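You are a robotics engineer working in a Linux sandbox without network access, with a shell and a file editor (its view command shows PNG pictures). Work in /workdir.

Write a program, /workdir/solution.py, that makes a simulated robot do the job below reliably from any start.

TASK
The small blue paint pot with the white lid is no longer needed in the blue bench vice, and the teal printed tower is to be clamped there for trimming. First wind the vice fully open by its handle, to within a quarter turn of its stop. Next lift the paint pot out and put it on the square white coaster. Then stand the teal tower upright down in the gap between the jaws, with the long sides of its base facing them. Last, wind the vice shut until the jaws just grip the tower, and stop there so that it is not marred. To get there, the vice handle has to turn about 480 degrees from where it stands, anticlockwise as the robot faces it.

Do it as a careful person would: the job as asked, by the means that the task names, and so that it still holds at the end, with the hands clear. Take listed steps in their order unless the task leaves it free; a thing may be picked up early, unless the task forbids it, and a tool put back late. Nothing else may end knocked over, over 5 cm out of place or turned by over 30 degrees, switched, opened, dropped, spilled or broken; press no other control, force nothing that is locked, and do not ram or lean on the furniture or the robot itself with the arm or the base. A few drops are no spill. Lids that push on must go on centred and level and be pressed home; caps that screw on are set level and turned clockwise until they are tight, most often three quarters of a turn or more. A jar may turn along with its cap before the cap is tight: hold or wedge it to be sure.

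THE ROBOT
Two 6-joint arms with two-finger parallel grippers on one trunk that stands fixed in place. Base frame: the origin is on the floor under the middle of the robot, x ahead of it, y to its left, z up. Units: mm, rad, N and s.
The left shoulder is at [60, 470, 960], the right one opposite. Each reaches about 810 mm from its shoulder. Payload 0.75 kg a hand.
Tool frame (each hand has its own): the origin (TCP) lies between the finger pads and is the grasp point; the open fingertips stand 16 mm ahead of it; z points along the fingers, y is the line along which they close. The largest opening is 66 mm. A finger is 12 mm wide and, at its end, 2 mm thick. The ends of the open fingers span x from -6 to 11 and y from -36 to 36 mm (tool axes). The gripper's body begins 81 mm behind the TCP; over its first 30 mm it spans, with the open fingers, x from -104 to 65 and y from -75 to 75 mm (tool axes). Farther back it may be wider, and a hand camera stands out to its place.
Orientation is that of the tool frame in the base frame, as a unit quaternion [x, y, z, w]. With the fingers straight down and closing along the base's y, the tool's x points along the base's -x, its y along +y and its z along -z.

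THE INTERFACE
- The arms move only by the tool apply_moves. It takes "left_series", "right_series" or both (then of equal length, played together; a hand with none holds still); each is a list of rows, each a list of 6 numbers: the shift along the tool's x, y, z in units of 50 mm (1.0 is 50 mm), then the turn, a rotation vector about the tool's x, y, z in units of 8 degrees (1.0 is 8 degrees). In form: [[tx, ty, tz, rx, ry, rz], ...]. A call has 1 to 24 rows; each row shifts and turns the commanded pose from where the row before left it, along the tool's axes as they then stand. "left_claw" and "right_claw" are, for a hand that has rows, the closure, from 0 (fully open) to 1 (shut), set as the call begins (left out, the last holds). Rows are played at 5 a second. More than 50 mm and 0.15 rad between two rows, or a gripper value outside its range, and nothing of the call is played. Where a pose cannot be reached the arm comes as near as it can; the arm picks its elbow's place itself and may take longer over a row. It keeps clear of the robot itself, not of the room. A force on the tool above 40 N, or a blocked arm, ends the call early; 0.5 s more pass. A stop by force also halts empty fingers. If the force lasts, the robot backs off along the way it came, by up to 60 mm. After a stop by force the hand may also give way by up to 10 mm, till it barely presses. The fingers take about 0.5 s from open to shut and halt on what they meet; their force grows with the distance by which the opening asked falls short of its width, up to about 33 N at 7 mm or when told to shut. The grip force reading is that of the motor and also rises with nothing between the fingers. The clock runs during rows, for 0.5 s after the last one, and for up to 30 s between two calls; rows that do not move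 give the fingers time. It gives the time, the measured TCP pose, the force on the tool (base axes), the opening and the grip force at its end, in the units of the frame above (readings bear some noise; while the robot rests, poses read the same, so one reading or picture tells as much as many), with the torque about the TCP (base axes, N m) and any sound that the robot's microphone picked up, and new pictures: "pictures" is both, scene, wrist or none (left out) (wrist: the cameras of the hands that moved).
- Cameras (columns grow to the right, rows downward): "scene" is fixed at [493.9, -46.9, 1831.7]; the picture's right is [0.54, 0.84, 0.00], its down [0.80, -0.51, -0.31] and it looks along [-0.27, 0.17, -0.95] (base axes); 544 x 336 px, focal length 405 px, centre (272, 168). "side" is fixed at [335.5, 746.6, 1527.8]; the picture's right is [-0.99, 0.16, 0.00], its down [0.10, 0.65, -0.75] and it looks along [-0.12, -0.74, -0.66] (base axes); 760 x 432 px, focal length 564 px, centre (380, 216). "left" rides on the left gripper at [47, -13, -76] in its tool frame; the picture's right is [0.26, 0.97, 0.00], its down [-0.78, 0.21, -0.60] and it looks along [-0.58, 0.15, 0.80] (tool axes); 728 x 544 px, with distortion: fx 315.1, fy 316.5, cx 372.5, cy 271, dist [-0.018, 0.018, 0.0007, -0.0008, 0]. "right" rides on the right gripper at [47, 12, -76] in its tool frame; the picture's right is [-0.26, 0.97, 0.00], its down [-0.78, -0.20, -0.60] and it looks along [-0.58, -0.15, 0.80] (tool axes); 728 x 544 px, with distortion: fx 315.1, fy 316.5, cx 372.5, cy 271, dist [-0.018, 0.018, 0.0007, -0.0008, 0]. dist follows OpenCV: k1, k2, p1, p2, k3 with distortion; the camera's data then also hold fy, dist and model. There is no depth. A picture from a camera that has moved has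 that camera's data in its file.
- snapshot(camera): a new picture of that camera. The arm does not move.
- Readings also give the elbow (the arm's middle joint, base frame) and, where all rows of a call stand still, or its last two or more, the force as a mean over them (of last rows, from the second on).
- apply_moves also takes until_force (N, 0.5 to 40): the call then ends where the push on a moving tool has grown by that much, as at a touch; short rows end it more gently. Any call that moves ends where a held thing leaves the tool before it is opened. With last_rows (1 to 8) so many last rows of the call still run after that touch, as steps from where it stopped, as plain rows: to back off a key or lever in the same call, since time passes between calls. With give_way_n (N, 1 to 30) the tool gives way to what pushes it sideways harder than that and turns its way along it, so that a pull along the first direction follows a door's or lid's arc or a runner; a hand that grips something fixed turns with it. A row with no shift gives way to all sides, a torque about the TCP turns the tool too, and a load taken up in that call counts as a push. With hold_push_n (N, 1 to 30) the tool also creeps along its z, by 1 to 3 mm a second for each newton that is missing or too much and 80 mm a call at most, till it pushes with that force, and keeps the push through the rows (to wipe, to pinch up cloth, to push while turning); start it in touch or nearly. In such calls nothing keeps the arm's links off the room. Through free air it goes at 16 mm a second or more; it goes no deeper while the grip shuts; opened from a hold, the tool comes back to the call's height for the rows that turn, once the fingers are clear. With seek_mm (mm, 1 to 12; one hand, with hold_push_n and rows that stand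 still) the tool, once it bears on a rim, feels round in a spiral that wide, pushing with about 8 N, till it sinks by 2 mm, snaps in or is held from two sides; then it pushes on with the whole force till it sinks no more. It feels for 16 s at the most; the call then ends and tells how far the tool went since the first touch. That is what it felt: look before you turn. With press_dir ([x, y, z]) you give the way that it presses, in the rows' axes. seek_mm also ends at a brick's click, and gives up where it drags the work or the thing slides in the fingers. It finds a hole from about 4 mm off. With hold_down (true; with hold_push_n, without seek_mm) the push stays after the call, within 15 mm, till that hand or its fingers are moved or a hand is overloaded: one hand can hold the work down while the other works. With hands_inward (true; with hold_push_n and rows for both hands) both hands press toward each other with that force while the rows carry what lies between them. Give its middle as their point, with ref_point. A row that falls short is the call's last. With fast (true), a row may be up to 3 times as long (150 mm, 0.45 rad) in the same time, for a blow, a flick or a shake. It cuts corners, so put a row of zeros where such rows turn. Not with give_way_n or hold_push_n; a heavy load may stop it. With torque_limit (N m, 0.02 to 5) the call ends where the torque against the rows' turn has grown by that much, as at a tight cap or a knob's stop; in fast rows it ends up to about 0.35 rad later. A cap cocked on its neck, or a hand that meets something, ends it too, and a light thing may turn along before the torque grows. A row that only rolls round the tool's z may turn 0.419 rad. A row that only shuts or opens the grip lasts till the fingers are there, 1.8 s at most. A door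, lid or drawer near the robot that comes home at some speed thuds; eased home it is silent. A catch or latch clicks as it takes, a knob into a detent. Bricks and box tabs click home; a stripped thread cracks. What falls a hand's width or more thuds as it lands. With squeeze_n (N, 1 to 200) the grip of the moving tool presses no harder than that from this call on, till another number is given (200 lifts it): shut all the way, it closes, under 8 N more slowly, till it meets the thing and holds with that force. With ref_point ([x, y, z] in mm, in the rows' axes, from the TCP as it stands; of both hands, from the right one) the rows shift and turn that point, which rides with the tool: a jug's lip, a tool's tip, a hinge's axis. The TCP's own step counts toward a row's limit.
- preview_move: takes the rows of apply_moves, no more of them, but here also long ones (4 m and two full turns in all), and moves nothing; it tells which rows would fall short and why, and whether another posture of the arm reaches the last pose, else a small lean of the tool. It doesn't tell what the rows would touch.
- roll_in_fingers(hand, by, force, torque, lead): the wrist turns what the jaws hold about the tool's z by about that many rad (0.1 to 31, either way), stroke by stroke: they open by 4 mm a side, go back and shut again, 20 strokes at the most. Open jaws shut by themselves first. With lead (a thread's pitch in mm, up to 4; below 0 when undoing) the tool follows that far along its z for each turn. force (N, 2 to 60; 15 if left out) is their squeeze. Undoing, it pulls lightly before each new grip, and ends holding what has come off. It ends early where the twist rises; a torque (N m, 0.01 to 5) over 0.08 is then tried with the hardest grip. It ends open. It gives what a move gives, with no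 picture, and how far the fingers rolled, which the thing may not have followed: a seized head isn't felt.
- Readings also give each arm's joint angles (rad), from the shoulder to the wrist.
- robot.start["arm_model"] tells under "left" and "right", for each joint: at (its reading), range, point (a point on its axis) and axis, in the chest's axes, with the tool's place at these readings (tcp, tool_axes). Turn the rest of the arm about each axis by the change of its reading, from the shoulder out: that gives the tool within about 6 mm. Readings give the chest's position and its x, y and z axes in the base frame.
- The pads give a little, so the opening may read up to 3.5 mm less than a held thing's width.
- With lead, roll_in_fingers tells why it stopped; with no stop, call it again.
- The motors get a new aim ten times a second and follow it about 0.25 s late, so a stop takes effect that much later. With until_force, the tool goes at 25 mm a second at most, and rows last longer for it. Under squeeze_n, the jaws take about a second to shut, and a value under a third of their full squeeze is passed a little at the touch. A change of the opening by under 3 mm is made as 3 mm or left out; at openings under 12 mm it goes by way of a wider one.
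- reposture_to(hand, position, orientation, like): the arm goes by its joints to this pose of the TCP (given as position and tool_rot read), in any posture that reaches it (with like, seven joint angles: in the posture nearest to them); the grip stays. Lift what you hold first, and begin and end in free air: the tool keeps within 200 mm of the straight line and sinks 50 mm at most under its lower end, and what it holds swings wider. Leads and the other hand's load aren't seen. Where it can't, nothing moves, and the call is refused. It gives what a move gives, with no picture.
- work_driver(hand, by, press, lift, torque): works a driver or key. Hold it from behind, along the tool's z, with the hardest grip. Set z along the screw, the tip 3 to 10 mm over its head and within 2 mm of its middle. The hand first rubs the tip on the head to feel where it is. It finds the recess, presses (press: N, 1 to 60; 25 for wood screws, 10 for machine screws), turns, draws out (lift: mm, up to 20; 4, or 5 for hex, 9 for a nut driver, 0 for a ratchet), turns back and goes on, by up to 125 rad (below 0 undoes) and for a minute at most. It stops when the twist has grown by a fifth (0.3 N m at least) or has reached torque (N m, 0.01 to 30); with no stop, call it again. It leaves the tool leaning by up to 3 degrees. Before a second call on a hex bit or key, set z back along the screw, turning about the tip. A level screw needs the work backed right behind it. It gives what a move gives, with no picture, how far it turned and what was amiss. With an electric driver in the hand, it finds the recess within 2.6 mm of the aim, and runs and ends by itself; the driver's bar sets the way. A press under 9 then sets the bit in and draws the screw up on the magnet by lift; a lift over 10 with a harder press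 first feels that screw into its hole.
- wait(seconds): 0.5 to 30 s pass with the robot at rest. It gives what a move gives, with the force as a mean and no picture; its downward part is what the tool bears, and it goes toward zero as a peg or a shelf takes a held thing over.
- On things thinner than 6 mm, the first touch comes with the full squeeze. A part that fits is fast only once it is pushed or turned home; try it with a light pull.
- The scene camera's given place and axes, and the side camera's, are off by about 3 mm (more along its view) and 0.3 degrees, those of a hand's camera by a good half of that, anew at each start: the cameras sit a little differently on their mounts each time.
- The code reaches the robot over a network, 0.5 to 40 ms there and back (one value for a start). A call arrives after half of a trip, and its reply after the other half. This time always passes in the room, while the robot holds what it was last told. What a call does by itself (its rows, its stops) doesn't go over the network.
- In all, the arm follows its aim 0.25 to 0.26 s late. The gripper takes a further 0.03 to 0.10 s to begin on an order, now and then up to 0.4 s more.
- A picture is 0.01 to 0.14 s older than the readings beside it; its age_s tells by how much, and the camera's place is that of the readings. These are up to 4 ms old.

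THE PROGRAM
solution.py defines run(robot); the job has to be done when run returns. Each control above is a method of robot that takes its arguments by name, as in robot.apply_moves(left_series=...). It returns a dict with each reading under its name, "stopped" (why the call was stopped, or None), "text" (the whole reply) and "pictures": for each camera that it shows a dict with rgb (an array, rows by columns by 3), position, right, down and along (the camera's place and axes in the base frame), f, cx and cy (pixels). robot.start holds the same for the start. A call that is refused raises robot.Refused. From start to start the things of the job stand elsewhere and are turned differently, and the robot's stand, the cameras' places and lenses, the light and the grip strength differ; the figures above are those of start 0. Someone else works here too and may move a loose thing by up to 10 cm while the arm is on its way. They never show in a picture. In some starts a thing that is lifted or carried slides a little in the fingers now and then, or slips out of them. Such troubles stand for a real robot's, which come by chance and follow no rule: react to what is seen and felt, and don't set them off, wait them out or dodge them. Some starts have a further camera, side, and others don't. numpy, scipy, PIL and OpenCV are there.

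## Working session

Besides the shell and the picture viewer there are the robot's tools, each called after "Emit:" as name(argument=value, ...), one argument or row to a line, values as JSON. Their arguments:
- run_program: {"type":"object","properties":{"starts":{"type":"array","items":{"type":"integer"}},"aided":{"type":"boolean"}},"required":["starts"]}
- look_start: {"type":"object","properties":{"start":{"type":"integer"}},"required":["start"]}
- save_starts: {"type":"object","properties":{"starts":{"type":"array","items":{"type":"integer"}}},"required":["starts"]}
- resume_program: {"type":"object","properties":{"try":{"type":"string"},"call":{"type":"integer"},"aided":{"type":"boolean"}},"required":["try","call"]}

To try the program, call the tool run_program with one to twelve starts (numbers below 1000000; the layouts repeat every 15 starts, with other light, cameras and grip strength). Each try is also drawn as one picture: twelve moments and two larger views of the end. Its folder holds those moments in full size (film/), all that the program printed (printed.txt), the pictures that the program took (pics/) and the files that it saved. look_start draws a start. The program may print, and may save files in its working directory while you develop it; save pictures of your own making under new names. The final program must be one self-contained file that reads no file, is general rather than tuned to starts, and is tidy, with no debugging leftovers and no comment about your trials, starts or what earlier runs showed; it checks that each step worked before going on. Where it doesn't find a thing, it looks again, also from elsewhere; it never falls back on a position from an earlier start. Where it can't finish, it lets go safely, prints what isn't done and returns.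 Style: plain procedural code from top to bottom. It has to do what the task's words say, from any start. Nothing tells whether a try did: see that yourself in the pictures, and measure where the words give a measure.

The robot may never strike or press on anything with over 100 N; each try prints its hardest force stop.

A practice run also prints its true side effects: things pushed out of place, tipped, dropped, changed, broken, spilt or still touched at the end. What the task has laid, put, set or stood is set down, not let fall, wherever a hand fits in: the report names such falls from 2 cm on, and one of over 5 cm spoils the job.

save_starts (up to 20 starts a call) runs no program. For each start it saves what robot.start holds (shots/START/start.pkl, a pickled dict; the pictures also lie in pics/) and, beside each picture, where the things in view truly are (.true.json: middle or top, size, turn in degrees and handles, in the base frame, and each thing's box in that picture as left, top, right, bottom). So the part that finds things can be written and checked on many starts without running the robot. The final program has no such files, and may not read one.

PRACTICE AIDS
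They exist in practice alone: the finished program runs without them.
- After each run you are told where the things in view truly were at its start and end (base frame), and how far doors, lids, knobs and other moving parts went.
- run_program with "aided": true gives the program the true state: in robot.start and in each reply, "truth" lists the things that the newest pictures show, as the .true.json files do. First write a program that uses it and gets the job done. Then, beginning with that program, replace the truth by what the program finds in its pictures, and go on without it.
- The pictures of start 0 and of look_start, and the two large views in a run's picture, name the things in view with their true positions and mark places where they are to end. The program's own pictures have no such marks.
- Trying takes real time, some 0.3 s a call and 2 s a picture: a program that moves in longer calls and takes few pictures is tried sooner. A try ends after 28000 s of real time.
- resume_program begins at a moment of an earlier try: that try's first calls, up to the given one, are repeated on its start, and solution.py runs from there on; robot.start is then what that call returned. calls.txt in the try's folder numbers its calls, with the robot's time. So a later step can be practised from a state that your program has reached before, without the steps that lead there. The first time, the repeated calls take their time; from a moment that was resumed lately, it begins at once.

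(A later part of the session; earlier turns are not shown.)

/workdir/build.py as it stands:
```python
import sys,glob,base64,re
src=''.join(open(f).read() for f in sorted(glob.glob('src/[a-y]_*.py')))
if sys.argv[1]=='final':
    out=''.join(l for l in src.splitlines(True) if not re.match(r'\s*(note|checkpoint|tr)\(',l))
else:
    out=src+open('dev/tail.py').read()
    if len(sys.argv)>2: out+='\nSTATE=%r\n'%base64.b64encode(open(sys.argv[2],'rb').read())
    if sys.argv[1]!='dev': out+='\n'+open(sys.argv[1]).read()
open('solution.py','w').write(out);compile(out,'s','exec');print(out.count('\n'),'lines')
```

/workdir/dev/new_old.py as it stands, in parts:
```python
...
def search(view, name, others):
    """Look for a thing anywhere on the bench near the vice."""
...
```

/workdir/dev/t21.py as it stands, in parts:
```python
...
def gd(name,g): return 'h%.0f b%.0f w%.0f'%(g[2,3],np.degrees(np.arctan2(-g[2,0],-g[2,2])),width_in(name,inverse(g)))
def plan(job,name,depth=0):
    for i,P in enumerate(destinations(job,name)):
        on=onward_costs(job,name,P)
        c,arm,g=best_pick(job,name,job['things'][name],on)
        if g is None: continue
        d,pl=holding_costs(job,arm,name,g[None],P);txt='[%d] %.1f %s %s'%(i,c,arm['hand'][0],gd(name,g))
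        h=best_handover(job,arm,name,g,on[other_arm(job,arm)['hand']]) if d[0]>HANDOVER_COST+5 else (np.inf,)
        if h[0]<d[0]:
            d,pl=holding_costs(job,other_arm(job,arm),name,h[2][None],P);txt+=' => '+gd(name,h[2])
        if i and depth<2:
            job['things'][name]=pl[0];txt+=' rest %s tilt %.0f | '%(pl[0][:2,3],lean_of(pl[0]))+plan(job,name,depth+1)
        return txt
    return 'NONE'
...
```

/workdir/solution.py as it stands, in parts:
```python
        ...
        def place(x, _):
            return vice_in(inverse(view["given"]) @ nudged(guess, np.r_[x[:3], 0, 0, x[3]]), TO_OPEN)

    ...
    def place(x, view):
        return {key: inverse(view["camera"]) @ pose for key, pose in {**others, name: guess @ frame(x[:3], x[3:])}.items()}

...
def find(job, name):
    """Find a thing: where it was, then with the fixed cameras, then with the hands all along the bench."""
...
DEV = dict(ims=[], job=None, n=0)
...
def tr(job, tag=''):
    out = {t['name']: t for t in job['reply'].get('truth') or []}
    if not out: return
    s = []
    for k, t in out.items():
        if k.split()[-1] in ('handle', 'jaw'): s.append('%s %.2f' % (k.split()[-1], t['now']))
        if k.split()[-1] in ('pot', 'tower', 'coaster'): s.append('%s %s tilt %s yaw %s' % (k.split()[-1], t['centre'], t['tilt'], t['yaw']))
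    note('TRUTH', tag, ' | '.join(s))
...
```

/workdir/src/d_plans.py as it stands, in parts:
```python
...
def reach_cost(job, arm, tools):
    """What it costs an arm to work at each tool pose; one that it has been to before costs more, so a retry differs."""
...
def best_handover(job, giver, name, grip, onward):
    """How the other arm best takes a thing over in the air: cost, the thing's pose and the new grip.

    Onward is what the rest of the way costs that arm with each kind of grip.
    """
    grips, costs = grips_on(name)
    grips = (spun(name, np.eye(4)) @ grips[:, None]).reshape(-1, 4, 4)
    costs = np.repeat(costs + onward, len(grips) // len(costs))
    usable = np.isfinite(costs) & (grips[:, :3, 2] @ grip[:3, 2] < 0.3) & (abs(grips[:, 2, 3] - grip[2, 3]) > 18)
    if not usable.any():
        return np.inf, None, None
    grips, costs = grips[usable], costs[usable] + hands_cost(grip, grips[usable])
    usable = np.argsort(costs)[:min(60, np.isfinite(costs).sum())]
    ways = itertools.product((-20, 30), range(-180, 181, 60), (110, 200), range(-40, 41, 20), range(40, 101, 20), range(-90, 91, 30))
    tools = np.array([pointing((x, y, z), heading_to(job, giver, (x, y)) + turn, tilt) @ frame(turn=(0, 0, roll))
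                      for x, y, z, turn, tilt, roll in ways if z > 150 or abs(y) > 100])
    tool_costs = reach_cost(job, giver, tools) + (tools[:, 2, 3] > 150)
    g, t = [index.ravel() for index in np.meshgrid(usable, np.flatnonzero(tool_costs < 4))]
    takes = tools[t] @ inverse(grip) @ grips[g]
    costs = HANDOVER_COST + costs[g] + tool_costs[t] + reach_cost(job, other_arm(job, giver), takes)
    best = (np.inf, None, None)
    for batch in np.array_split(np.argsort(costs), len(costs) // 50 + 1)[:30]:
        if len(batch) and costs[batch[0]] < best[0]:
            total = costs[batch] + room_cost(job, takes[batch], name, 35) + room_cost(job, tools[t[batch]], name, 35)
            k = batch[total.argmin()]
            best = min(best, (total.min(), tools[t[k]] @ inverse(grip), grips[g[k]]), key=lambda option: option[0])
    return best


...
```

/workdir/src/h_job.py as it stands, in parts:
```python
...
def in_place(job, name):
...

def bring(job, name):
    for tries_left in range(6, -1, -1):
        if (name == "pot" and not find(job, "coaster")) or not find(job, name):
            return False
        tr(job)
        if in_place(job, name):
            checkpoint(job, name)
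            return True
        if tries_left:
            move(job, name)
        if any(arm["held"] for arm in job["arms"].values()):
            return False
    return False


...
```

Emit:
run_program(
  starts=[43,44,47,48,49,50,52,56],
  aided=true,
)

```text
start 43: the program ran to its end; ended at 514 s after 241 calls; force stops 0; side effects: none; picture: runs/025_start43/film.png
truly, at the start (base frame, mm): vice handle middle [368.0, -23.0, 907.0], turned to 480.0 degrees (shut 0.0, open 2400.0); settled paint pot middle [490.0, -25.0, 994.0], turned -179.0 degrees; blank coaster middle [530.0, 160.0, 863.0], turned -180.0 degrees; stringy test tower middle [530.0, -240.0, 899.0], turned -90.0 degrees; vice jaw middle [469.0, -30.0, 928.0], slid to 8.0 (shut 0.0, open 40.0)
truly, at the end (base frame, mm): vice handle middle [388.0, -29.0, 931.0], turned to 1705.6 degrees (shut 0.0, open 2400.0); settled paint pot middle [532.0, 160.0, 897.0], turned -178.0 degrees; blank coaster middle [530.0, 160.0, 863.0], turned -180.0 degrees; stringy test tower middle [489.0, -29.0, 967.0], turned 90.0 degrees; bench vice jaw gap top [475.0, -30.0, 928.0], turned -90.0 degrees; tarnished brass gear middle [500.0, -430.0, 867.0], turned -180.0 degrees; rough wood offcut middle [530.0, 400.0, 877.0], turned -180.0 degrees; sanding block middle [490.0, -610.0, 875.0], turned -180.0 degrees
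truly, parts that move: vice handle turns from 0 (shut) to 2400 (open) degrees: 480 at the start, 22.7 to 1705.6 on the way, 1705.6 at the end; vice jaw slides from 0 (shut) to 40 (open) mm: 8 at the start, 0.4 to 28.4 on the way, 28.4 at the end; drill bench second drawer slides from 0 (shut) to 340 (open) mm: 0 at the start, 0 to 0 on the way, 0 at the end; polishing tumbler power switch turns from 0 (shut) to 44 (open) degrees: -0 at the start, -0 to -0 on the way, -0 at the end; polishing tumbler timer dial turns from 0 (shut) to 120 (open) degrees: 0 at the start, 0 to 0 on the way, 0 at the end; drill bench third drawer slides from 0 (shut) to 340 (open) mm: 0 at the start, 0 to 0 on the way, 0 at the end; sanding disc turns from 0 (shut) to 360 (open) degrees: -0 at the start, -0 to -0 on the way, -0 at the end; disc sander power switch turns from 0 (shut) to 44 (open) degrees: -0 at the start, -0 to -0 on the way, -0 at the end
{'done': set(), 'drop': np.str_('tower'), 'when': np.str_('above'), 'share': 0.4703506060765347, 'fake': np.str_('tower'), 'shift': array([-19.8,  66.5,   0. ])}
Done.

start 44: the program ran to its end; ended at 224 s after 88 calls; force stops 0; side effects: settled paint on the floor; settled paint was dropped, not set down; picture: runs/025_start44/film.png
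truly, at the start (base frame, mm): vice handle middle [318.0, -24.0, 907.0], turned to 480.0 degrees (shut 0.0, open 2400.0); settled paint pot middle [440.0, -25.0, 994.0], turned -179.0 degrees; blank coaster middle [480.0, 160.0, 863.0], turned 180.0 degrees; stringy test tower middle [480.0, -240.0, 899.0], turned -90.0 degrees; vice jaw middle [419.0, -30.0, 928.0], slid to 8.0 (shut 0.0, open 40.0); tarnished brass gear middle [450.0, -430.0, 867.0], turned 180.0 degrees; polishing tumbler power switch middle [598.0, -385.0, 910.0], turned to -0.0 degrees (shut 0.0, open 44.0); extrusion offcut middle [650.0, -100.0, 870.0], turned 180.0 degrees; wall hook middle [658.0, -230.0, 868.0], turned -106.0 degrees; rough wood offcut middle [480.0, 400.0, 877.0], turned 180.0 degrees
truly, at the end (base frame, mm): vice handle middle [310.0, -42.0, 912.0], turned to 27.4 degrees (shut 0.0, open 2400.0); settled paint pot middle [225.0, 187.0, 31.0], turned 28.0 degrees; blank coaster middle [480.0, 160.0, 863.0], turned 180.0 degrees; stringy test tower middle [480.0, -240.0, 899.0], turned -90.0 degrees; bench vice jaw gap top [425.0, -30.0, 928.0], turned -90.0 degrees; tarnished brass gear middle [450.0, -430.0, 867.0], turned 180.0 degrees; rough wood offcut middle [480.0, 400.0, 877.0], turned 180.0 degrees; sanding block middle [440.0, -610.0, 875.0], turned 180.0 degrees; polishing tumbler power switch middle [598.0, -385.0, 910.0], turned to -0.0 degrees (shut 0.0, open 44.0); marked wood block middle [450.0, 660.0, 874.0], turned -84.0 degrees; polishing tumbler timer dial middle [605.0, -438.0, 911.0], turned to 0.0 degrees (shut 0.0, open 120.0)
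truly, parts that move: vice handle turns from 0 (shut) to 2400 (open) degrees: 480 at the start, 27.4 to 482.6 on the way, 27.4 at the end; vice jaw slides from 0 (shut) to 40 (open) mm: 8 at the start, 0.5 to 8 on the way, 0.5 at the end; polishing tumbler power switch turns from 0 (shut) to 44 (open) degrees: -0 at the start, -0 to -0 on the way, -0 at the end; polishing tumbler timer dial turns from 0 (shut) to 120 (open) degrees: 0 at the start, 0 to 0 on the way, 0 at the end; drill bench second drawer slides from 0 (shut) to 340 (open) mm: 0 at the start, 0 to 0 on the way, 0 at the end; drill bench third drawer slides from 0 (shut) to 340 (open) mm: 0 at the start, 0 to 0 on the way, 0 at the end; sanding disc turns from 0 (shut) to 360 (open) degrees: -0 at the start, -0 to -0 on the way, -0 at the end; polishing tumbler start button slides from 0 (shut) to 4 (open) mm: -0 at the start, -0 to -0 on the way, -0 at the end
{'done': set(), 'drop': np.str_('pot'), 'when': np.str_('above'), 'share': 0.5732632784391251, 'fake': np.str_('tower'), 'shift': array([22.3, 21.8,  0. ])}
Not done: put the paint pot on the coaster; stand the tower between the jaws; wind the vice shut on the tower; see that the pot is still on the coaster

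start 47: the program ran to its end; ended at 474 s after 227 calls; force stops 0; side effects: none; picture: runs/025_start47/film.png
truly, at the start (base frame, mm): vice handle middle [368.0, -73.0, 907.0], turned to 480.0 degrees (shut 0.0, open 2400.0); settled paint pot middle [490.0, -75.0, 994.0], turned -179.0 degrees; blank coaster middle [530.0, 110.0, 863.0], turned -180.0 degrees; stringy test tower middle [530.0, -290.0, 899.0], turned -90.0 degrees; vice jaw middle [469.0, -80.0, 928.0], slid to 8.0 (shut 0.0, open 40.0); rough wood offcut middle [530.0, 350.0, 877.0], turned -180.0 degrees; tarnished brass gear middle [500.0, -480.0, 867.0], turned -180.0 degrees
truly, at the end (base frame, mm): vice handle middle [388.0, -79.0, 931.0], turned to 1705.9 degrees (shut 0.0, open 2400.0); settled paint pot middle [530.0, 110.0, 897.0], turned -64.0 degrees; blank coaster middle [530.0, 110.0, 863.0], turned -180.0 degrees; stringy test tower middle [489.0, -81.0, 967.0], turned -90.0 degrees; bench vice jaw gap top [475.0, -80.0, 928.0], turned -90.0 degrees; tarnished brass gear middle [500.0, -480.0, 867.0], turned -180.0 degrees; rough wood offcut middle [530.0, 350.0, 877.0], turned -180.0 degrees
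truly, parts that move: vice handle turns from 0 (shut) to 2400 (open) degrees: 480 at the start, 23.7 to 1705.9 on the way, 1705.9 at the end; vice jaw slides from 0 (shut) to 40 (open) mm: 8 at the start, 0.4 to 28.4 on the way, 28.4 at the end; drill bench second drawer slides from 0 (shut) to 340 (open) mm: 0 at the start, 0 to 0 on the way, 0 at the end; polishing tumbler power switch turns from 0 (shut) to 44 (open) degrees: -0 at the start, -0 to -0 on the way, -0 at the end; polishing tumbler timer dial turns from 0 (shut) to 120 (open) degrees: 0 at the start, 0 to 0 on the way, 0 at the end; drill bench third drawer slides from 0 (shut) to 340 (open) mm: 0 at the start, 0 to 0 on the way, 0 at the end; sanding disc turns from 0 (shut) to 360 (open) degrees: -0 at the start, -0 to -0 on the way, -0 at the end; disc sander power switch turns from 0 (shut) to 44 (open) degrees: -0 at the start, -0 to -0 on the way, -0 at the end
{'done': set(), 'drop': np.str_('pot'), 'when': np.str_('lift'), 'share': 0.7016366408135402, 'fake': np.str_('tower'), 'shift': array([-41.5,  41. ,   0. ])}
Done.

start 48: the program ran to its end; ended at 398 s after 196 calls; force stops 0; side effects: stringy tower was dropped, not set down; stringy test tower was let fall 6 cm into its place; picture: runs/025_start48/film.png
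truly, at the start (base frame, mm): vice handle middle [318.0, -74.0, 907.0], turned to 480.0 degrees (shut 0.0, open 2400.0); settled paint pot middle [440.0, -75.0, 994.0], turned -179.0 degrees; blank coaster middle [480.0, 110.0, 863.0], turned 180.0 degrees; stringy test tower middle [480.0, -290.0, 899.0], turned -90.0 degrees; bench vice jaw gap top [425.0, -80.0, 928.0], turned -90.0 degrees; vice jaw middle [419.0, -80.0, 928.0], slid to 8.0 (shut 0.0, open 40.0); tarnished brass gear middle [450.0, -480.0, 867.0], turned 180.0 degrees; polishing tumbler power switch middle [598.0, -435.0, 910.0], turned to -0.0 degrees (shut 0.0, open 44.0); rough wood offcut middle [480.0, 350.0, 877.0], turned 180.0 degrees; polishing tumbler timer dial middle [605.0, -488.0, 911.0], turned to 0.0 degrees (shut 0.0, open 120.0); pencil middle [640.0, 140.0, 864.0], turned -50.0 degrees
truly, at the end (base frame, mm): vice handle middle [338.0, -79.0, 931.0], turned to 1705.7 degrees (shut 0.0, open 2400.0); settled paint pot middle [482.0, 106.0, 897.0], turned 1.0 degrees; blank coaster middle [480.0, 110.0, 863.0], turned 180.0 degrees; stringy test tower middle [439.0, -81.0, 967.0], turned -90.0 degrees; bench vice jaw gap top [425.0, -80.0, 928.0], turned -90.0 degrees; tarnished brass gear middle [450.0, -480.0, 867.0], turned 180.0 degrees; rough wood offcut middle [480.0, 350.0, 877.0], turned 180.0 degrees; marked wood block middle [450.0, 610.0, 874.0], turned -84.0 degrees; sanding block middle [440.0, -660.0, 875.0], turned 180.0 degrees; polishing tumbler power switch middle [598.0, -435.0, 910.0], turned to -0.0 degrees (shut 0.0, open 44.0)
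truly, parts that move: vice handle turns from 0 (shut) to 2400 (open) degrees: 480 at the start, 29.6 to 1705.7 on the way, 1705.7 at the end; vice jaw slides from 0 (shut) to 40 (open) mm: 8 at the start, 0.5 to 28.4 on the way, 28.4 at the end; polishing tumbler power switch turns from 0 (shut) to 44 (open) degrees: -0 at the start, -0 to -0 on the way, -0 at the end; polishing tumbler timer dial turns from 0 (shut) to 120 (open) degrees: 0 at the start, 0 to 0 on the way, 0 at the end; drill bench second drawer slides from 0 (shut) to 340 (open) mm: 0 at the start, 0 to 0 on the way, 0 at the end; drill bench third drawer slides from 0 (shut) to 340 (open) mm: 0 at the start, 0 to 0 on the way, 0 at the end; sanding disc turns from 0 (shut) to 360 (open) degrees: -0 at the start, -0 to -0 on the way, -0 at the end; disc sander power switch turns from 0 (shut) to 44 (open) degrees: -0 at the start, -0 to -0 on the way, -0 at the end
{'done': set(), 'drop': np.str_('tower'), 'when': np.str_('above'), 'share': 0.7057188774145406, 'fake': np.str_('tower'), 'shift': array([35.4, 37. ,  0. ])}
Done.

start 49: the program ran to its end; ended at 500 s after 240 calls; force stops 0; side effects: none; picture: runs/025_start49/film.png
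truly, at the start (base frame, mm): vice handle middle [368.0, 27.0, 907.0], turned to 480.0 degrees (shut 0.0, open 2400.0); settled paint pot middle [490.0, 25.0, 994.0], turned -179.0 degrees; blank coaster middle [530.0, 210.0, 863.0], turned -180.0 degrees; stringy test tower middle [530.0, -190.0, 899.0], turned -90.0 degrees; bench vice jaw gap top [475.0, 20.0, 928.0], turned -90.0 degrees; vice jaw middle [469.0, 20.0, 928.0], slid to 8.0 (shut 0.0, open 40.0); tarnished brass gear middle [500.0, -380.0, 867.0], turned -180.0 degrees
truly, at the end (base frame, mm): vice handle middle [388.0, 21.0, 931.0], turned to 1705.8 degrees (shut 0.0, open 2400.0); settled paint pot middle [526.0, 211.0, 897.0], turned 168.0 degrees; blank coaster middle [530.0, 210.0, 863.0], turned 180.0 degrees; stringy test tower middle [489.0, 18.0, 967.0], turned -90.0 degrees; bench vice jaw gap top [475.0, 20.0, 928.0], turned -90.0 degrees; tarnished brass gear middle [500.0, -380.0, 867.0], turned -180.0 degrees; rough wood offcut middle [530.0, 450.0, 877.0], turned -180.0 degrees; sanding block middle [490.0, -560.0, 875.0], turned -180.0 degrees
truly, parts that move: vice handle turns from 0 (shut) to 2400 (open) degrees: 480 at the start, 28.4 to 1705.8 on the way, 1705.8 at the end; vice jaw slides from 0 (shut) to 40 (open) mm: 8 at the start, 0.5 to 28.4 on the way, 28.4 at the end; polishing tumbler power switch turns from 0 (shut) to 44 (open) degrees: -0 at the start, -0 to -0 on the way, -0 at the end; polishing tumbler timer dial turns from 0 (shut) to 120 (open) degrees: 0 at the start, 0 to 0 on the way, 0 at the end; drill bench second drawer slides from 0 (shut) to 340 (open) mm: 0 at the start, 0 to 0 on the way, 0 at the end; drill bench third drawer slides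 from 0 (shut) to 340 (open) mm: 0 at the start, 0 to 0 on the way, 0 at the end; sanding disc turns from 0 (shut) to 360 (open) degrees: -0 at the start, -0 to -0 on the way, -0 at the end; polishing tumbler start button slides from 0 (shut) to 4 (open) mm: -0 at the start, -0 to -0 on the way, -0 at the end
{'done': set(), 'drop': np.str_('pot'), 'when': np.str_('way'), 'share': 0.6364764211122709, 'fake': np.str_('tower'), 'shift': array([-48.9,  25.3,   0. ])}
Done.

start 50: the program ran to its end; ended at 376 s after 195 calls; force stops 0; side effects: none; picture: runs/025_start50/film.png
truly, at the start (base frame, mm): vice handle middle [218.0, 27.0, 907.0], turned to 480.0 degrees (shut 0.0, open 2400.0); settled paint pot middle [340.0, 25.0, 994.0], turned -179.0 degrees; blank coaster middle [380.0, 210.0, 863.0], turned -180.0 degrees; stringy test tower middle [380.0, -190.0, 899.0], turned -90.0 degrees; bench vice jaw gap top [325.0, 20.0, 928.0], turned -90.0 degrees; vice jaw middle [319.0, 20.0, 928.0], slid to 8.0 (shut 0.0, open 40.0); extrusion offcut middle [550.0, -50.0, 870.0], turned -180.0 degrees; wall hook middle [559.0, -180.0, 868.0], turned -106.0 degrees; pencil middle [540.0, 240.0, 864.0], turned -50.0 degrees; tarnished brass gear middle [350.0, -380.0, 867.0], turned -180.0 degrees; rough wood offcut middle [380.0, 450.0, 877.0], turned -180.0 degrees; polishing tumbler timer dial middle [505.0, -388.0, 911.0], turned to 0.0 degrees (shut 0.0, open 120.0)
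truly, at the end (base frame, mm): vice handle middle [238.0, 21.0, 931.0], turned to 1706.5 degrees (shut 0.0, open 2400.0); settled paint pot middle [380.0, 212.0, 897.0], turned -175.0 degrees; blank coaster middle [380.0, 210.0, 863.0], turned 180.0 degrees; stringy test tower middle [339.0, 20.0, 967.0], turned -90.0 degrees; bench vice jaw gap top [325.0, 20.0, 928.0], turned -90.0 degrees; tarnished brass gear middle [350.0, -380.0, 867.0], turned -180.0 degrees; rough wood offcut middle [380.0, 450.0, 877.0], turned -180.0 degrees; sanding block middle [340.0, -560.0, 875.0], turned -180.0 degrees; polishing tumbler timer dial middle [505.0, -388.0, 911.0], turned to 0.0 degrees (shut 0.0, open 120.0); polishing tumbler power switch middle [498.0, -335.0, 910.0], turned to -0.0 degrees (shut 0.0, open 44.0); polishing tumbler start button middle [509.0, -509.0, 907.0], slid to -0.0 (shut 0.0, open 4.0); unpainted vase middle [380.0, -680.0, 925.0], turned -180.0 degrees; polishing tumbler lid middle [636.0, -420.0, 1006.0], turned to -0.0 degrees (shut 0.0, open 100.0); marked wood block middle [350.0, 710.0, 874.0], turned -84.0 degrees
truly, parts that move: vice handle turns from 0 (shut) to 2400 (open) degrees: 480 at the start, 29 to 1706.5 on the way, 1706.5 at the end; vice jaw slides from 0 (shut) to 40 (open) mm: 8 at the start, 0.5 to 28.4 on the way, 28.4 at the end; polishing tumbler timer dial turns from 0 (shut) to 120 (open) degrees: 0 at the start, 0 to 0 on the way, 0 at the end; polishing tumbler start button slides from 0 (shut) to 4 (open) mm: -0 at the start, -0 to -0 on the way, -0 at the end; polishing tumbler lid turns from 0 (shut) to 100 (open) degrees: -0 at the start, -0 to -0 on the way, -0 at the end; polishing tumbler power switch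 turns from 0 (shut) to 44 (open) degrees: -0 at the start, -0 to -0 on the way, -0 at the end; drill bench third drawer slides from 0 (shut) to 340 (open) mm: 0 at the start, 0 to 0 on the way, 0 at the end; drill bench second drawer slides from 0 (shut) to 340 (open) mm: 0 at the start, 0 to 0 on the way, 0 at the end
{'done': set(), 'drop': np.str_('pot'), 'when': np.str_('above'), 'share': 0.6665372818727764, 'fake': np.str_('coaster'), 'shift': array([-23.9,  40.2,   0. ])}
Done.

start 52: the program ran to its end; ended at 207 s after 88 calls; force stops 0; side effects: settled paint on the floor; settled paint was dropped, not set down; picture: runs/025_start52/film.png
truly, at the start (base frame, mm): vice handle middle [218.0, 27.0, 907.0], turned to 480.0 degrees (shut 0.0, open 2400.0); settled paint pot middle [340.0, 25.0, 994.0], turned -179.0 degrees; blank coaster middle [380.0, 210.0, 863.0], turned 180.0 degrees; stringy test tower middle [380.0, -190.0, 899.0], turned -90.0 degrees; bench vice jaw gap top [325.0, 20.0, 928.0], turned -90.0 degrees; vice jaw middle [319.0, 20.0, 928.0], slid to 8.0 (shut 0.0, open 40.0); extrusion offcut middle [550.0, -50.0, 870.0], turned 180.0 degrees; pencil middle [540.0, 240.0, 864.0], turned -50.0 degrees; wall hook middle [558.0, -180.0, 868.0], turned -106.0 degrees; polishing tumbler power switch middle [498.0, -335.0, 910.0], turned to -0.0 degrees (shut 0.0, open 44.0); tarnished brass gear middle [350.0, -380.0, 867.0], turned 180.0 degrees; rough wood offcut middle [380.0, 450.0, 877.0], turned 180.0 degrees; polishing tumbler timer dial middle [505.0, -388.0, 911.0], turned to 0.0 degrees (shut 0.0, open 120.0)
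truly, at the end (base frame, mm): vice handle middle [210.0, 8.0, 912.0], turned to 24.7 degrees (shut 0.0, open 2400.0); settled paint pot middle [-474.0, -141.0, 19.0], turned 120.0 degrees; blank coaster middle [380.0, 210.0, 863.0], turned 180.0 degrees; stringy test tower middle [380.0, -190.0, 899.0], turned -90.0 degrees; bench vice jaw gap top [325.0, 20.0, 928.0], turned -90.0 degrees; tarnished brass gear middle [350.0, -380.0, 867.0], turned 180.0 degrees; rough wood offcut middle [380.0, 450.0, 877.0], turned 180.0 degrees; sanding block middle [340.0, -560.0, 875.0], turned 180.0 degrees; polishing tumbler timer dial middle [505.0, -388.0, 911.0], turned to 0.0 degrees (shut 0.0, open 120.0); polishing tumbler power switch middle [498.0, -335.0, 910.0], turned to -0.0 degrees (shut 0.0, open 44.0); polishing tumbler start button middle [509.0, -509.0, 907.0], slid to -0.0 (shut 0.0, open 4.0); unpainted vase middle [380.0, -680.0, 925.0], turned 180.0 degrees; polishing tumbler lid middle [636.0, -420.0, 1006.0], turned to -0.0 degrees (shut 0.0, open 100.0); marked wood block middle [350.0, 710.0, 874.0], turned -84.0 degrees
truly, parts that move: vice handle turns from 0 (shut) to 2400 (open) degrees: 480 at the start, 24.7 to 480 on the way, 24.7 at the end; vice jaw slides from 0 (shut) to 40 (open) mm: 8 at the start, 0.4 to 8 on the way, 0.4 at the end; polishing tumbler power switch turns from 0 (shut) to 44 (open) degrees: -0 at the start, -0 to -0 on the way, -0 at the end; polishing tumbler timer dial turns from 0 (shut) to 120 (open) degrees: 0 at the start, 0 to 0 on the way, 0 at the end; polishing tumbler start button slides from 0 (shut) to 4 (open) mm: -0 at the start, -0 to -0 on the way, -0 at the end; polishing tumbler lid turns from 0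 (shut) to 100 (open) degrees: -0 at the start, -0 to -0 on the way, -0 at the end; drill bench third drawer slides from 0 (shut) to 340 (open) mm: 0 at the start, 0 to 0 on the way, 0 at the end; drill bench second drawer slides from 0 (shut) to 340 (open) mm: 0 at the start, 0 to 0 on the way, 0 at the end
{'done': set(), 'drop': np.str_('pot'), 'when': np.str_('lift'), 'share': 0.39997132192025425, 'fake': np.str_('tower'), 'shift': array([ 11.8, -50.2,   0. ])}
Not done: put the paint pot on the coaster; stand the tower between the jaws; wind the vice shut on the tower; see that the pot is still on the coaster

start 56: the program ran to its end; ended at 391 s after 205 calls; force stops 0; side effects: none; picture: runs/025_start56/film.png
truly, at the start (base frame, mm): vice handle middle [218.0, 77.0, 907.0], turned to 480.0 degrees (shut 0.0, open 2400.0); settled paint pot middle [340.0, 75.0, 994.0], turned -179.0 degrees; blank coaster middle [380.0, 260.0, 863.0], turned 180.0 degrees; stringy test tower middle [380.0, -140.0, 899.0], turned -90.0 degrees; bench vice jaw gap top [325.0, 70.0, 928.0], turned -90.0 degrees; vice jaw middle [319.0, 70.0, 928.0], slid to 8.0 (shut 0.0, open 40.0); rough wood offcut middle [380.0, 500.0, 877.0], turned 180.0 degrees; pencil middle [540.0, 290.0, 864.0], turned -50.0 degrees; tarnished brass gear middle [350.0, -330.0, 867.0], turned 180.0 degrees; polishing tumbler power switch middle [498.0, -285.0, 910.0], turned to -0.0 degrees (shut 0.0, open 44.0); extrusion offcut middle [550.0, 0.0, 870.0], turned 180.0 degrees; wall hook middle [559.0, -130.0, 868.0], turned -106.0 degrees; drill bench second drawer middle [442.0, 382.0, 746.0], slid to 0.0 (shut 0.0, open 340.0); sanding disc middle [656.0,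 550.0, 990.0], turned to -0.0 degrees (shut 0.0, open 360.0); polishing tumbler timer dial middle [505.0, -338.0, 911.0], turned to 0.0 degrees (shut 0.0, open 120.0); spring clamp middle [706.0, 169.0, 873.0], turned -160.0 degrees
truly, at the end (base frame, mm): vice handle middle [238.0, 71.0, 931.0], turned to 1706.6 degrees (shut 0.0, open 2400.0); settled paint pot middle [380.0, 259.0, 897.0], turned -131.0 degrees; blank coaster middle [380.0, 260.0, 863.0], turned 180.0 degrees; stringy test tower middle [339.0, 70.0, 967.0], turned -90.0 degrees; bench vice jaw gap top [325.0, 70.0, 928.0], turned -90.0 degrees; sanding block middle [340.0, -510.0, 875.0], turned 180.0 degrees; tarnished brass gear middle [350.0, -330.0, 867.0], turned 180.0 degrees; rough wood offcut middle [380.0, 500.0, 877.0], turned 180.0 degrees; unpainted vase middle [380.0, -630.0, 925.0], turned 180.0 degrees; polishing tumbler timer dial middle [505.0, -338.0, 911.0], turned to 0.0 degrees (shut 0.0, open 120.0); polishing tumbler start button middle [509.0, -459.0, 907.0], slid to -0.0 (shut 0.0, open 4.0); polishing tumbler power switch middle [498.0, -285.0, 910.0], turned to -0.0 degrees (shut 0.0, open 44.0); polishing tumbler lid middle [636.0, -370.0, 1006.0], turned to -0.0 degrees (shut 0.0, open 100.0); vice jaw middle [339.0, 70.0, 928.0], slid to 28.4 (shut 0.0, open 40.0); pencil middle [540.0, 290.0, 864.0], turned -50.0 degrees; duct tape middle [540.0, -580.0, 884.0], turned 180.0 degrees
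truly, parts that move: vice handle turns from 0 (shut) to 2400 (open) degrees: 480 at the start, 25.2 to 1706.6 on the way, 1706.6 at the end; vice jaw slides from 0 (shut) to 40 (open) mm: 8 at the start, 0.4 to 28.4 on the way, 28.4 at the end; polishing tumbler power switch turns from 0 (shut) to 44 (open) degrees: -0 at the start, -0 to -0 on the way, -0 at the end; drill bench second drawer slides from 0 (shut) to 340 (open) mm: 0 at the start, 0 to 0 on the way, 0 at the end; sanding disc turns from 0 (shut) to 360 (open) degrees: -0 at the start, -0 to -0 on the way, -0 at the end; polishing tumbler timer dial turns from 0 (shut) to 120 (open) degrees: 0 at the start, 0 to 0 on the way, 0 at the end; polishing tumbler start button slides from 0 (shut) to 4 (open) mm: -0 at the start, -0 to -0 on the way, -0 at the end; polishing tumbler lid turns from 0 (shut) to 100 (open) degrees: -0 at the start, -0 to -0 on the way, -0 at the end
{'done': set(), 'drop': np.str_('pot'), 'when': np.str_('lift'), 'share': 0.732236300516921, 'fake': np.str_('tower'), 'shift': array([-30.2,  22.3,   0. ])}
Done.
```

```bash
cd /workdir && python3 sm.py 025 | grep -v "vice fits" | sed 's/; [0-9]* STOP left-tool//g' | cut -c1-700; grep -h "DROPPING" runs/025_*/log.txt
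```

```text
== runs/025_start43  'share': 0.4703506060765347, 'fake': np.str_('tower'), 'shift': array([-19.8,  66.5,   0. ])}
Done.
   55 knob; 77 CP open; 95 search pot [-12 3 129] 53; 95 pick pot 19 right [34 188 39]; 144 deliver right inf handover 15; 182 HELD 0.79 [-6.7, -0.6, 1.2]; 182 deliver left 0 [34 188 39]; 215 CP pot; 223 FAKE tower [-19 66 0 ]; 223 pick tower 0 right [-19 0 107]; 228 search tower [36 -211 36] 0; 240 pick tower 0 right [-19 0 107]; 257 deliver right 0 [-19 0 107]; 261 DROPPING tower [-20 2 202]; 267 lost tower; 275 search tower [-3 2 123 ] 90; 281 pick tower 29 right [-19 0 107]; 309 deliver right inf handover 19; 358 HELD 0.98 [4.5, 5.1, -0.9]; 358 deliver left 3 [-19 0 107]; 396 CP tower; 416 knob; 509 CP pot
== runs/025_start44 he tower between the jaws; wind the vice shut on the tower; see that the pot is still on the coaster
   49 knob; 72 CP open; 89 pick pot 15 right [33 190 37]; 125 deliver right inf handover 15; 138 DROPPING pot [-18 58 210]; 143 lost pot
== runs/025_start47  'share': 0.7016366408135402, 'fake': np.str_('tower'), 'shift': array([-41.5,  41. ,   0. ])}
Done.
   52 knob; 76 CP open; 94 pick pot 15 right [32 191 37]; 123 deliver right inf handover 14; 123 DROPPING pot [-13 5 185]; 132 lost pot; 148 search pot [-12 -7 131] 56; 154 pick pot 20 right [32 192 36]; 196 deliver right inf handover 14; 236 deliver left 0 [32 192 36]; 252 deliver left 0 [32 192 36]; 280 CP pot; 288 FAKE tower [-41 41 0 ]; 288 pick tower 0 right [-19 0 107]; 294 search tower [36 -211 38] 0; 305 pick tower 0 right [-19 0 107]; 322 deliver right 0 [-19 0 107]; 354 CP tower; 375 knob; 469 CP pot
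== runs/025_start48 '), 'share': 0.7057188774145406, 'fake': np.str_('tower'), 'shift': array([35.4, 37. ,  0. ])}
Done.
   55 knob; 79 CP open; 89 search coaster [36 190 5] 0; 97 pick pot 13 right [36 190 37]; 121 deliver right inf handover 10; 172 deliver left 0 [36 190 37]; 216 CP pot; 224 FAKE tower [35 37 0 ]; 224 pick tower 0 right [-19 0 107]; 230 search tower [34 -210 37] 0; 240 pick tower 0 right [-19 0 107]; 255 deliver right 0 [-19 0 107]; 260 DROPPING tower [-17 -0 198]; 267 lost tower; 275 search tower [-19 -0 107] 0; 280 CP tower; 302 knob; 393 CP pot
== runs/025_start49  'share': 0.6364764211122709, 'fake': np.str_('tower'), 'shift': array([-48.9,  25.3,   0. ])}
Done.
   52 knob; 75 CP open; 85 search pot [-12 3 128] 52; 85 pick pot 21 right [34 189 36]; 126 deliver right inf handover 14; 137 DROPPING pot [-43 -40 203]; 142 lost pot; 157 search pot [-22 -129 19] 89; 162 pick pot 84 right [34 189 36]; 162 pick pot 84 right [30 290 31]; 162 pick pot 34 right [30 290 20]; 216 deliver right inf handover 16; 253 deliver left 0 [34 189 36]; 299 CP pot; 307 FAKE tower [-48 25 0 ]; 307 pick tower 3 right [-19 0 107]; 314 search tower [35 -209 35] 0; 327 pick tower 3 right [-19 0 107]; 347 deliver right 2 [-19 0 107]; 387 CP tower; 408 knob; 495 CP pot
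== runs/025_start50 share': 0.6665372818727764, 'fake': np.str_('coaster'), 'shift': array([-23.9,  40.2,   0. ])}
Done.
   55 knob; 78 CP open; 88 FAKE coaster [-23 40 0 ]; 88 pick pot 2 left [10 230 38]; 112 deliver left 0 [10 230 38]; 119 DROPPING pot [4 233 125]; 125 lost pot; 137 search coaster [34 190 6] 0; 144 search pot [10 233 34] 0; 153 pick pot 0 left [34 190 38]; 174 deliver left 0 [34 190 38]; 201 CP pot; 207 pick tower 0 right [-19 0 107]; 226 deliver right 0 [-19 0 107]; 264 CP tower; 284 knob; 372 CP pot
== runs/025_start52 he tower between the jaws; wind the vice shut on the tower; see that the pot is still on the coaster
   54 knob; 78 CP open; 89 pick pot 2 left [33 188 42]; 113 deliver left 0 [33 188 42]; 113 DROPPING pot [5 4 213]; 120 lost pot; 130 search coaster [34 189 7] 0
== runs/025_start56 , 'share': 0.732236300516921, 'fake': np.str_('tower'), 'shift': array([-30.2,  22.3,   0. ])}
Done.
   51 knob; 73 CP open; 84 pick pot 0 left [33 190 37]; 108 deliver left 0 [33 190 37]; 108 DROPPING pot [-14 2 202]; 115 lost pot; 127 search pot [-10 -2 133] 78; 135 pick pot 11 left [33 190 37]; 153 HELD 0.93 [-4.5, 10.5, 0.3]; 153 deliver left 7 [33 190 37]; 193 CP pot; 200 FAKE tower [-30 22 0 ]; 200 pick tower 2 right [-19 0 107]; 207 search tower [38 -211 37] 0; 220 pick tower 2 right [-19 0 107]; 239 deliver right 0 [-19 0 107]; 278 CP tower; 299 knob; 388 CP pot
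 261.9 DROPPING tower [-20.5   2.1 202.2]
 138.0 DROPPING pot [-18.7  58.7 210.3]
 123.1 DROPPING pot [-13.    5.1 185.5]
 260.8 DROPPING tower [-17.3  -0.4 198.4]
 137.5 DROPPING pot [-43.7 -40.8 203.6]
 119.2 DROPPING pot [  4.7 233.  125.1]
 113.1 DROPPING pot [  5.8   4.7 213.7]
 108.2 DROPPING pot [-14.3   2.  202.7]
```

```bash
cd /workdir && export OMP_NUM_THREADS=1 OPENBLAS_NUM_THREADS=1 && python3 - <<'E'
p='src/h_job.py';s=open(p).read()
old='''def bring(job, name):
    for tries_left in range(6, -1, -1):
        if (name == "pot" and not find(job, "coaster")) or not find(job, name):
            return False
        tr(job)
        if in_place(job, name):
'''
new='''def bring(job, name):
    """Move a thing till it is seen in its place. One that fell into place is taken up and set down again."""
    for tries_left in range(6, -1, -1):
        fell = name not in job["things"]
        if (name == "pot" and not find(job, "coaster")) or not find(job, name):
            return False
        tr(job)
        if in_place(job, name) and not (fell and tries_left):
'''
assert old in s;open(p,'w').write(s.replace(old,new))
p='src/d_plans.py';s=open(p).read()
old="    tool_costs = reach_cost(job, giver, tools) + (tools[:, 2, 3] > 150)\n"
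new="    high, near_edge = tools[:, 2, 3] > 150, tools[:, 0, 3] < 0\n    tool_costs = reach_cost(job, giver, tools) + high + 1.5 * near_edge\n"
assert old in s
s=s.replace(old,new).replace("np.flatnonzero(tool_costs < 4))]","np.flatnonzero(tool_costs < 5.5))]")
open(p,'w').write(s)
p='dev/t21.py';s=open(p).read()
s=s.replace("txt+=' => '+gd(name,h[2])","txt+=' => '+gd(name,h[2])+' at %s'%h[1][:3,3].round()")
open(p,'w').write(s)
E
python3 dev/t21.py pot 2 3 4 10 13 14 | grep "=>"
cat > dev/lint.py <<'E'
import ast,sys,re
src=open('solution.py').read();t=ast.parse(src)
loads={n.id for n in ast.walk(t) if isinstance(n,ast.Name) and isinstance(n.ctx,ast.Load)}
for n in t.body:
    if isinstance(n,ast.FunctionDef):
        if n.name not in loads and n.name!='run': print('unused function',n.name)
        L={m.id for m in ast.walk(n) if isinstance(m,ast.Name) and isinstance(m.ctx,ast.Load)}
        S={m.id for m in ast.walk(n) if isinstance(m,ast.Name) and isinstance(m.ctx,ast.Store)}|{a.arg for m in ast.walk(n) if isinstance(m,ast.arguments) for a in m.args}
        if S-L-{'_'}: print(n.name,'unused',S-L-{'_'})
    elif isinstance(n,ast.Assign):
        for m in ast.walk(n):
            if isinstance(m,ast.Name) and isinstance(m.ctx,ast.Store) and m.id not in loads: print('unused const',m.id)
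import builtins
defined={m.id for m in ast.walk(t) if isinstance(m,ast.Name) and isinstance(m.ctx,ast.Store)}|{a.arg for m in ast.walk(t) if isinstance(m,ast.arguments) for a in m.args+([m.kwarg] if m.kwarg else [])}|{m.name for m in ast.walk(t) if isinstance(m,(ast.FunctionDef,ast.ExceptHandler))}|{(a.asname or a.name) for m in ast.walk(t) if isinstance(m,(ast.Import,ast.ImportFrom)) for a in m.names}|set(dir(builtins))
print('undefined',loads-defined)
print('long',[(i+1,len(l)) for i,l in enumerate(src.splitlines()) if len(l)>120])
print([l for l in src.splitlines() if re.search(r'truth|DEV|note\(|open\(|print\(',l)])
E
python3 build.py final; python3 dev/lint.py
```

```text
[494. -80.] pot 74: [0] 11.8 r h-11 b110 w40 => h26 b40 w40 at [ 34.  69. 205.] 4s
[494. -80.] pot 62: [0] 15.5 r h0 b120 w40 => h26 b-50 w40 at [ 32.  61. 199.] 12s
[494. -80.] pot 54: [0] 19.4 r h-11 b-100 w40 => h27 b30 w40 at [ 30.  71. 198.] 17s
[444. -80.] pot 74: [0] 11.3 r h-11 b110 w40 => h27 b30 w40 at [ 23.   9. 201.] 9s
[494.  20.] pot 74: [0] 17.8 r h-12 b130 w40 => h26 b50 w40 at [ 26.  11. 195.] 8s
[494.  20.] pot 62: [0] 16.6 r h-12 b-120 w40 => h26 b50 w40 at [ 25.  10. 196.] 5s
[494.  20.] pot 54: [0] 21.2 r h-11 b-110 w40 => h26 b-50 w40 at [ 24.   9. 197.] 7s
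[394.  20.] pot 74: [0] 10.5 r h-12 b120 w40 => h26 b50 w40 at [ 37.  10. 200.] 14s
[494. -30.] pot 74: [0] 11.0 r h-12 b120 w40 => h26 b50 w40 at [ 25.  70. 196.] 5s
[494. -30.] pot 62: [0] 14.5 r h0 b120 w40 => h27 b20 w40 at [ 30.   1. 198.] 8s
[494. -30.] pot 54: [0] 18.9 r h1 b100 w40 => h27 b10 w40 at [ 31.   1. 197.] 9s
[444. -30.] pot 74: [0] 11.3 r h-11 b110 w40 => h27 b30 w40 at [ 23. -51. 201.] 7s
[444. -30.] pot 62: [0] 14.5 r h0 b120 w40 => h26 b40 w40 at [ 29.   1. 198.] 20s
[444. -30.] pot 54: [0] 18.7 r h1 b100 w40 => h27 b0 w40 at [ 31.   1. 197.] 21s
1490 lines
undefined set()
long [(190, 121), (294, 121), (301, 125), (366, 127), (402, 130), (470, 121), (504, 123), (521, 126), (525, 122), (555, 126), (577, 124), (815, 123), (845, 128), (888, 133), (918, 122), (962, 121), (1056, 123), (1233, 131), (1234, 123), (1239, 123), (1268, 121), (1476, 126)]
['        print("A call was refused:", refusal)', '    print("Not done: " + "; ".join(text for text, _ in steps) if steps else "Done.")']
```

```bash
cd /workdir && cp solution.py /tmp/before.py && awk 'length>120 && !/^ *note\(/ {print FILENAME":"FNR": "$0}' src/*.py
```

```text
src/b_vision.py:11:     lens = np.array([[picture["f"], 0, picture["cx"]], [0, picture.get("fy", picture["f"]), picture["cy"]], [0, 0, 1.0]])
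src/b_vision.py:115:     for key, members in (("blue", ("blue", "paint")), ("paint", ("paint",)), ("teal", ("teal",)), ("white", ("white",))):
src/b_vision.py:122:     score = np.where(keyed[:, None], contrast * np.minimum(plain + agreed, 1) * 1.5 + 0.05 * np.minimum(agreed, 2), contrast)
src/b_vision.py:187:     evidence["paint"] = np.maximum.reduce([evidence["paint"], view["colours"]["white"] - 1, 1.2 * view["colours"]["blue"] - 1])
src/b_vision.py:223:     across, along = [np.minimum(np.linalg.norm(pick(view["tone"], pixels + s) - pick(view["tone"], pixels - s), axis=2) / 0.15, 1)
src/b_vision.py:291:         return sum(seen * (share - 0.35) for seen, share in (support(v, poses_for(wound, v), ("crank",)) for v in views))
src/b_vision.py:325:         return {key: inverse(view["camera"]) @ pose for key, pose in {**others, name: guess @ frame(x[:3], x[3:])}.items()}
src/b_vision.py:342:     """Slide each guess about, level, and fit those that look best. Returns the likeness, the share borne out and the pose."""
src/b_vision.py:346:         scores = likeness(view, evidence, in_camera(view, {**others, name: guess}), name, shifts @ view["camera"][:3, :3])
src/b_vision.py:376:         if found[0] > LEAST_LIKENESS[name] and found[1] > 0.7 and (share <= 0.6 or found[0] * found[1] > 1.15 * like * share):
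src/c_arms.py:20:     return (euler("ZY", [swing, pitch]).inv() * Rotation.from_matrix(tool_axes) * WRIST_TO_TOOL.inv()).as_euler("XYX", True)
src/d_plans.py:26:         ways = itertools.product((TOWER_HALF - 10, -15), (across_width, across_thickness, when_lying), range(-130, 131, 5))
src/d_plans.py:56:         costs += 1.5 * (np.linalg.norm(tools[:, :3, 3] - before[:3, 3], axis=1) < 30) * (tools[:, :3, 2] @ before[:3, 2] > 0.96)
src/d_plans.py:99:     ways = itertools.product((-20, 30), range(-180, 181, 60), (110, 200), range(-40, 41, 20), range(40, 101, 20), range(-90, 91, 30))
src/d_plans.py:129:     best = min([(np.inf, None, None)] + [(cost + rest, arm, grip) for cost, rest, arm, grip in picks], key=lambda o: o[0])
src/e_looking.py:12:     """Fit the vice in a picture. Returns the camera's offset from its expected pose, its information and the support."""
src/e_looking.py:109:     found = [pose for pose in (sighted(view, name, others, job["things"].get(name)) for view in views) if pose is not None]
src/g_carry.py:29:     slides = np.array([(*shift, 0, 0, 0) for shift in itertools.product(np.linspace(-4, 4, 6), (-2, 0, 2), np.linspace(-4, 4, 6))])
src/g_carry.py:30:     middles = np.array([(x, 0, z, 0, swing, 0) for x in (-10, 0, 10) for z in (-10, 0, 10) for swing in range(-60, 61, 4)])
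src/g_carry.py:35:     unmoved = max((fitted(first, [1.5, 2, 1.5, 1, 1, 1]) for first in (np.zeros(6), guesses[near[scores[near].argmax()]])),
src/g_carry.py:65:             job["things"][name] = refine([view], name, job["things"][name], all_but(job, name), [3, 3, 2, 2, 2, 0.01])[0]
src/h_job.py:106:     job["mounts"] = {hand: inverse(job["arms"][hand]["read"]) @ make_view(start["pictures"][hand])["given"] for hand in HANDS}
```

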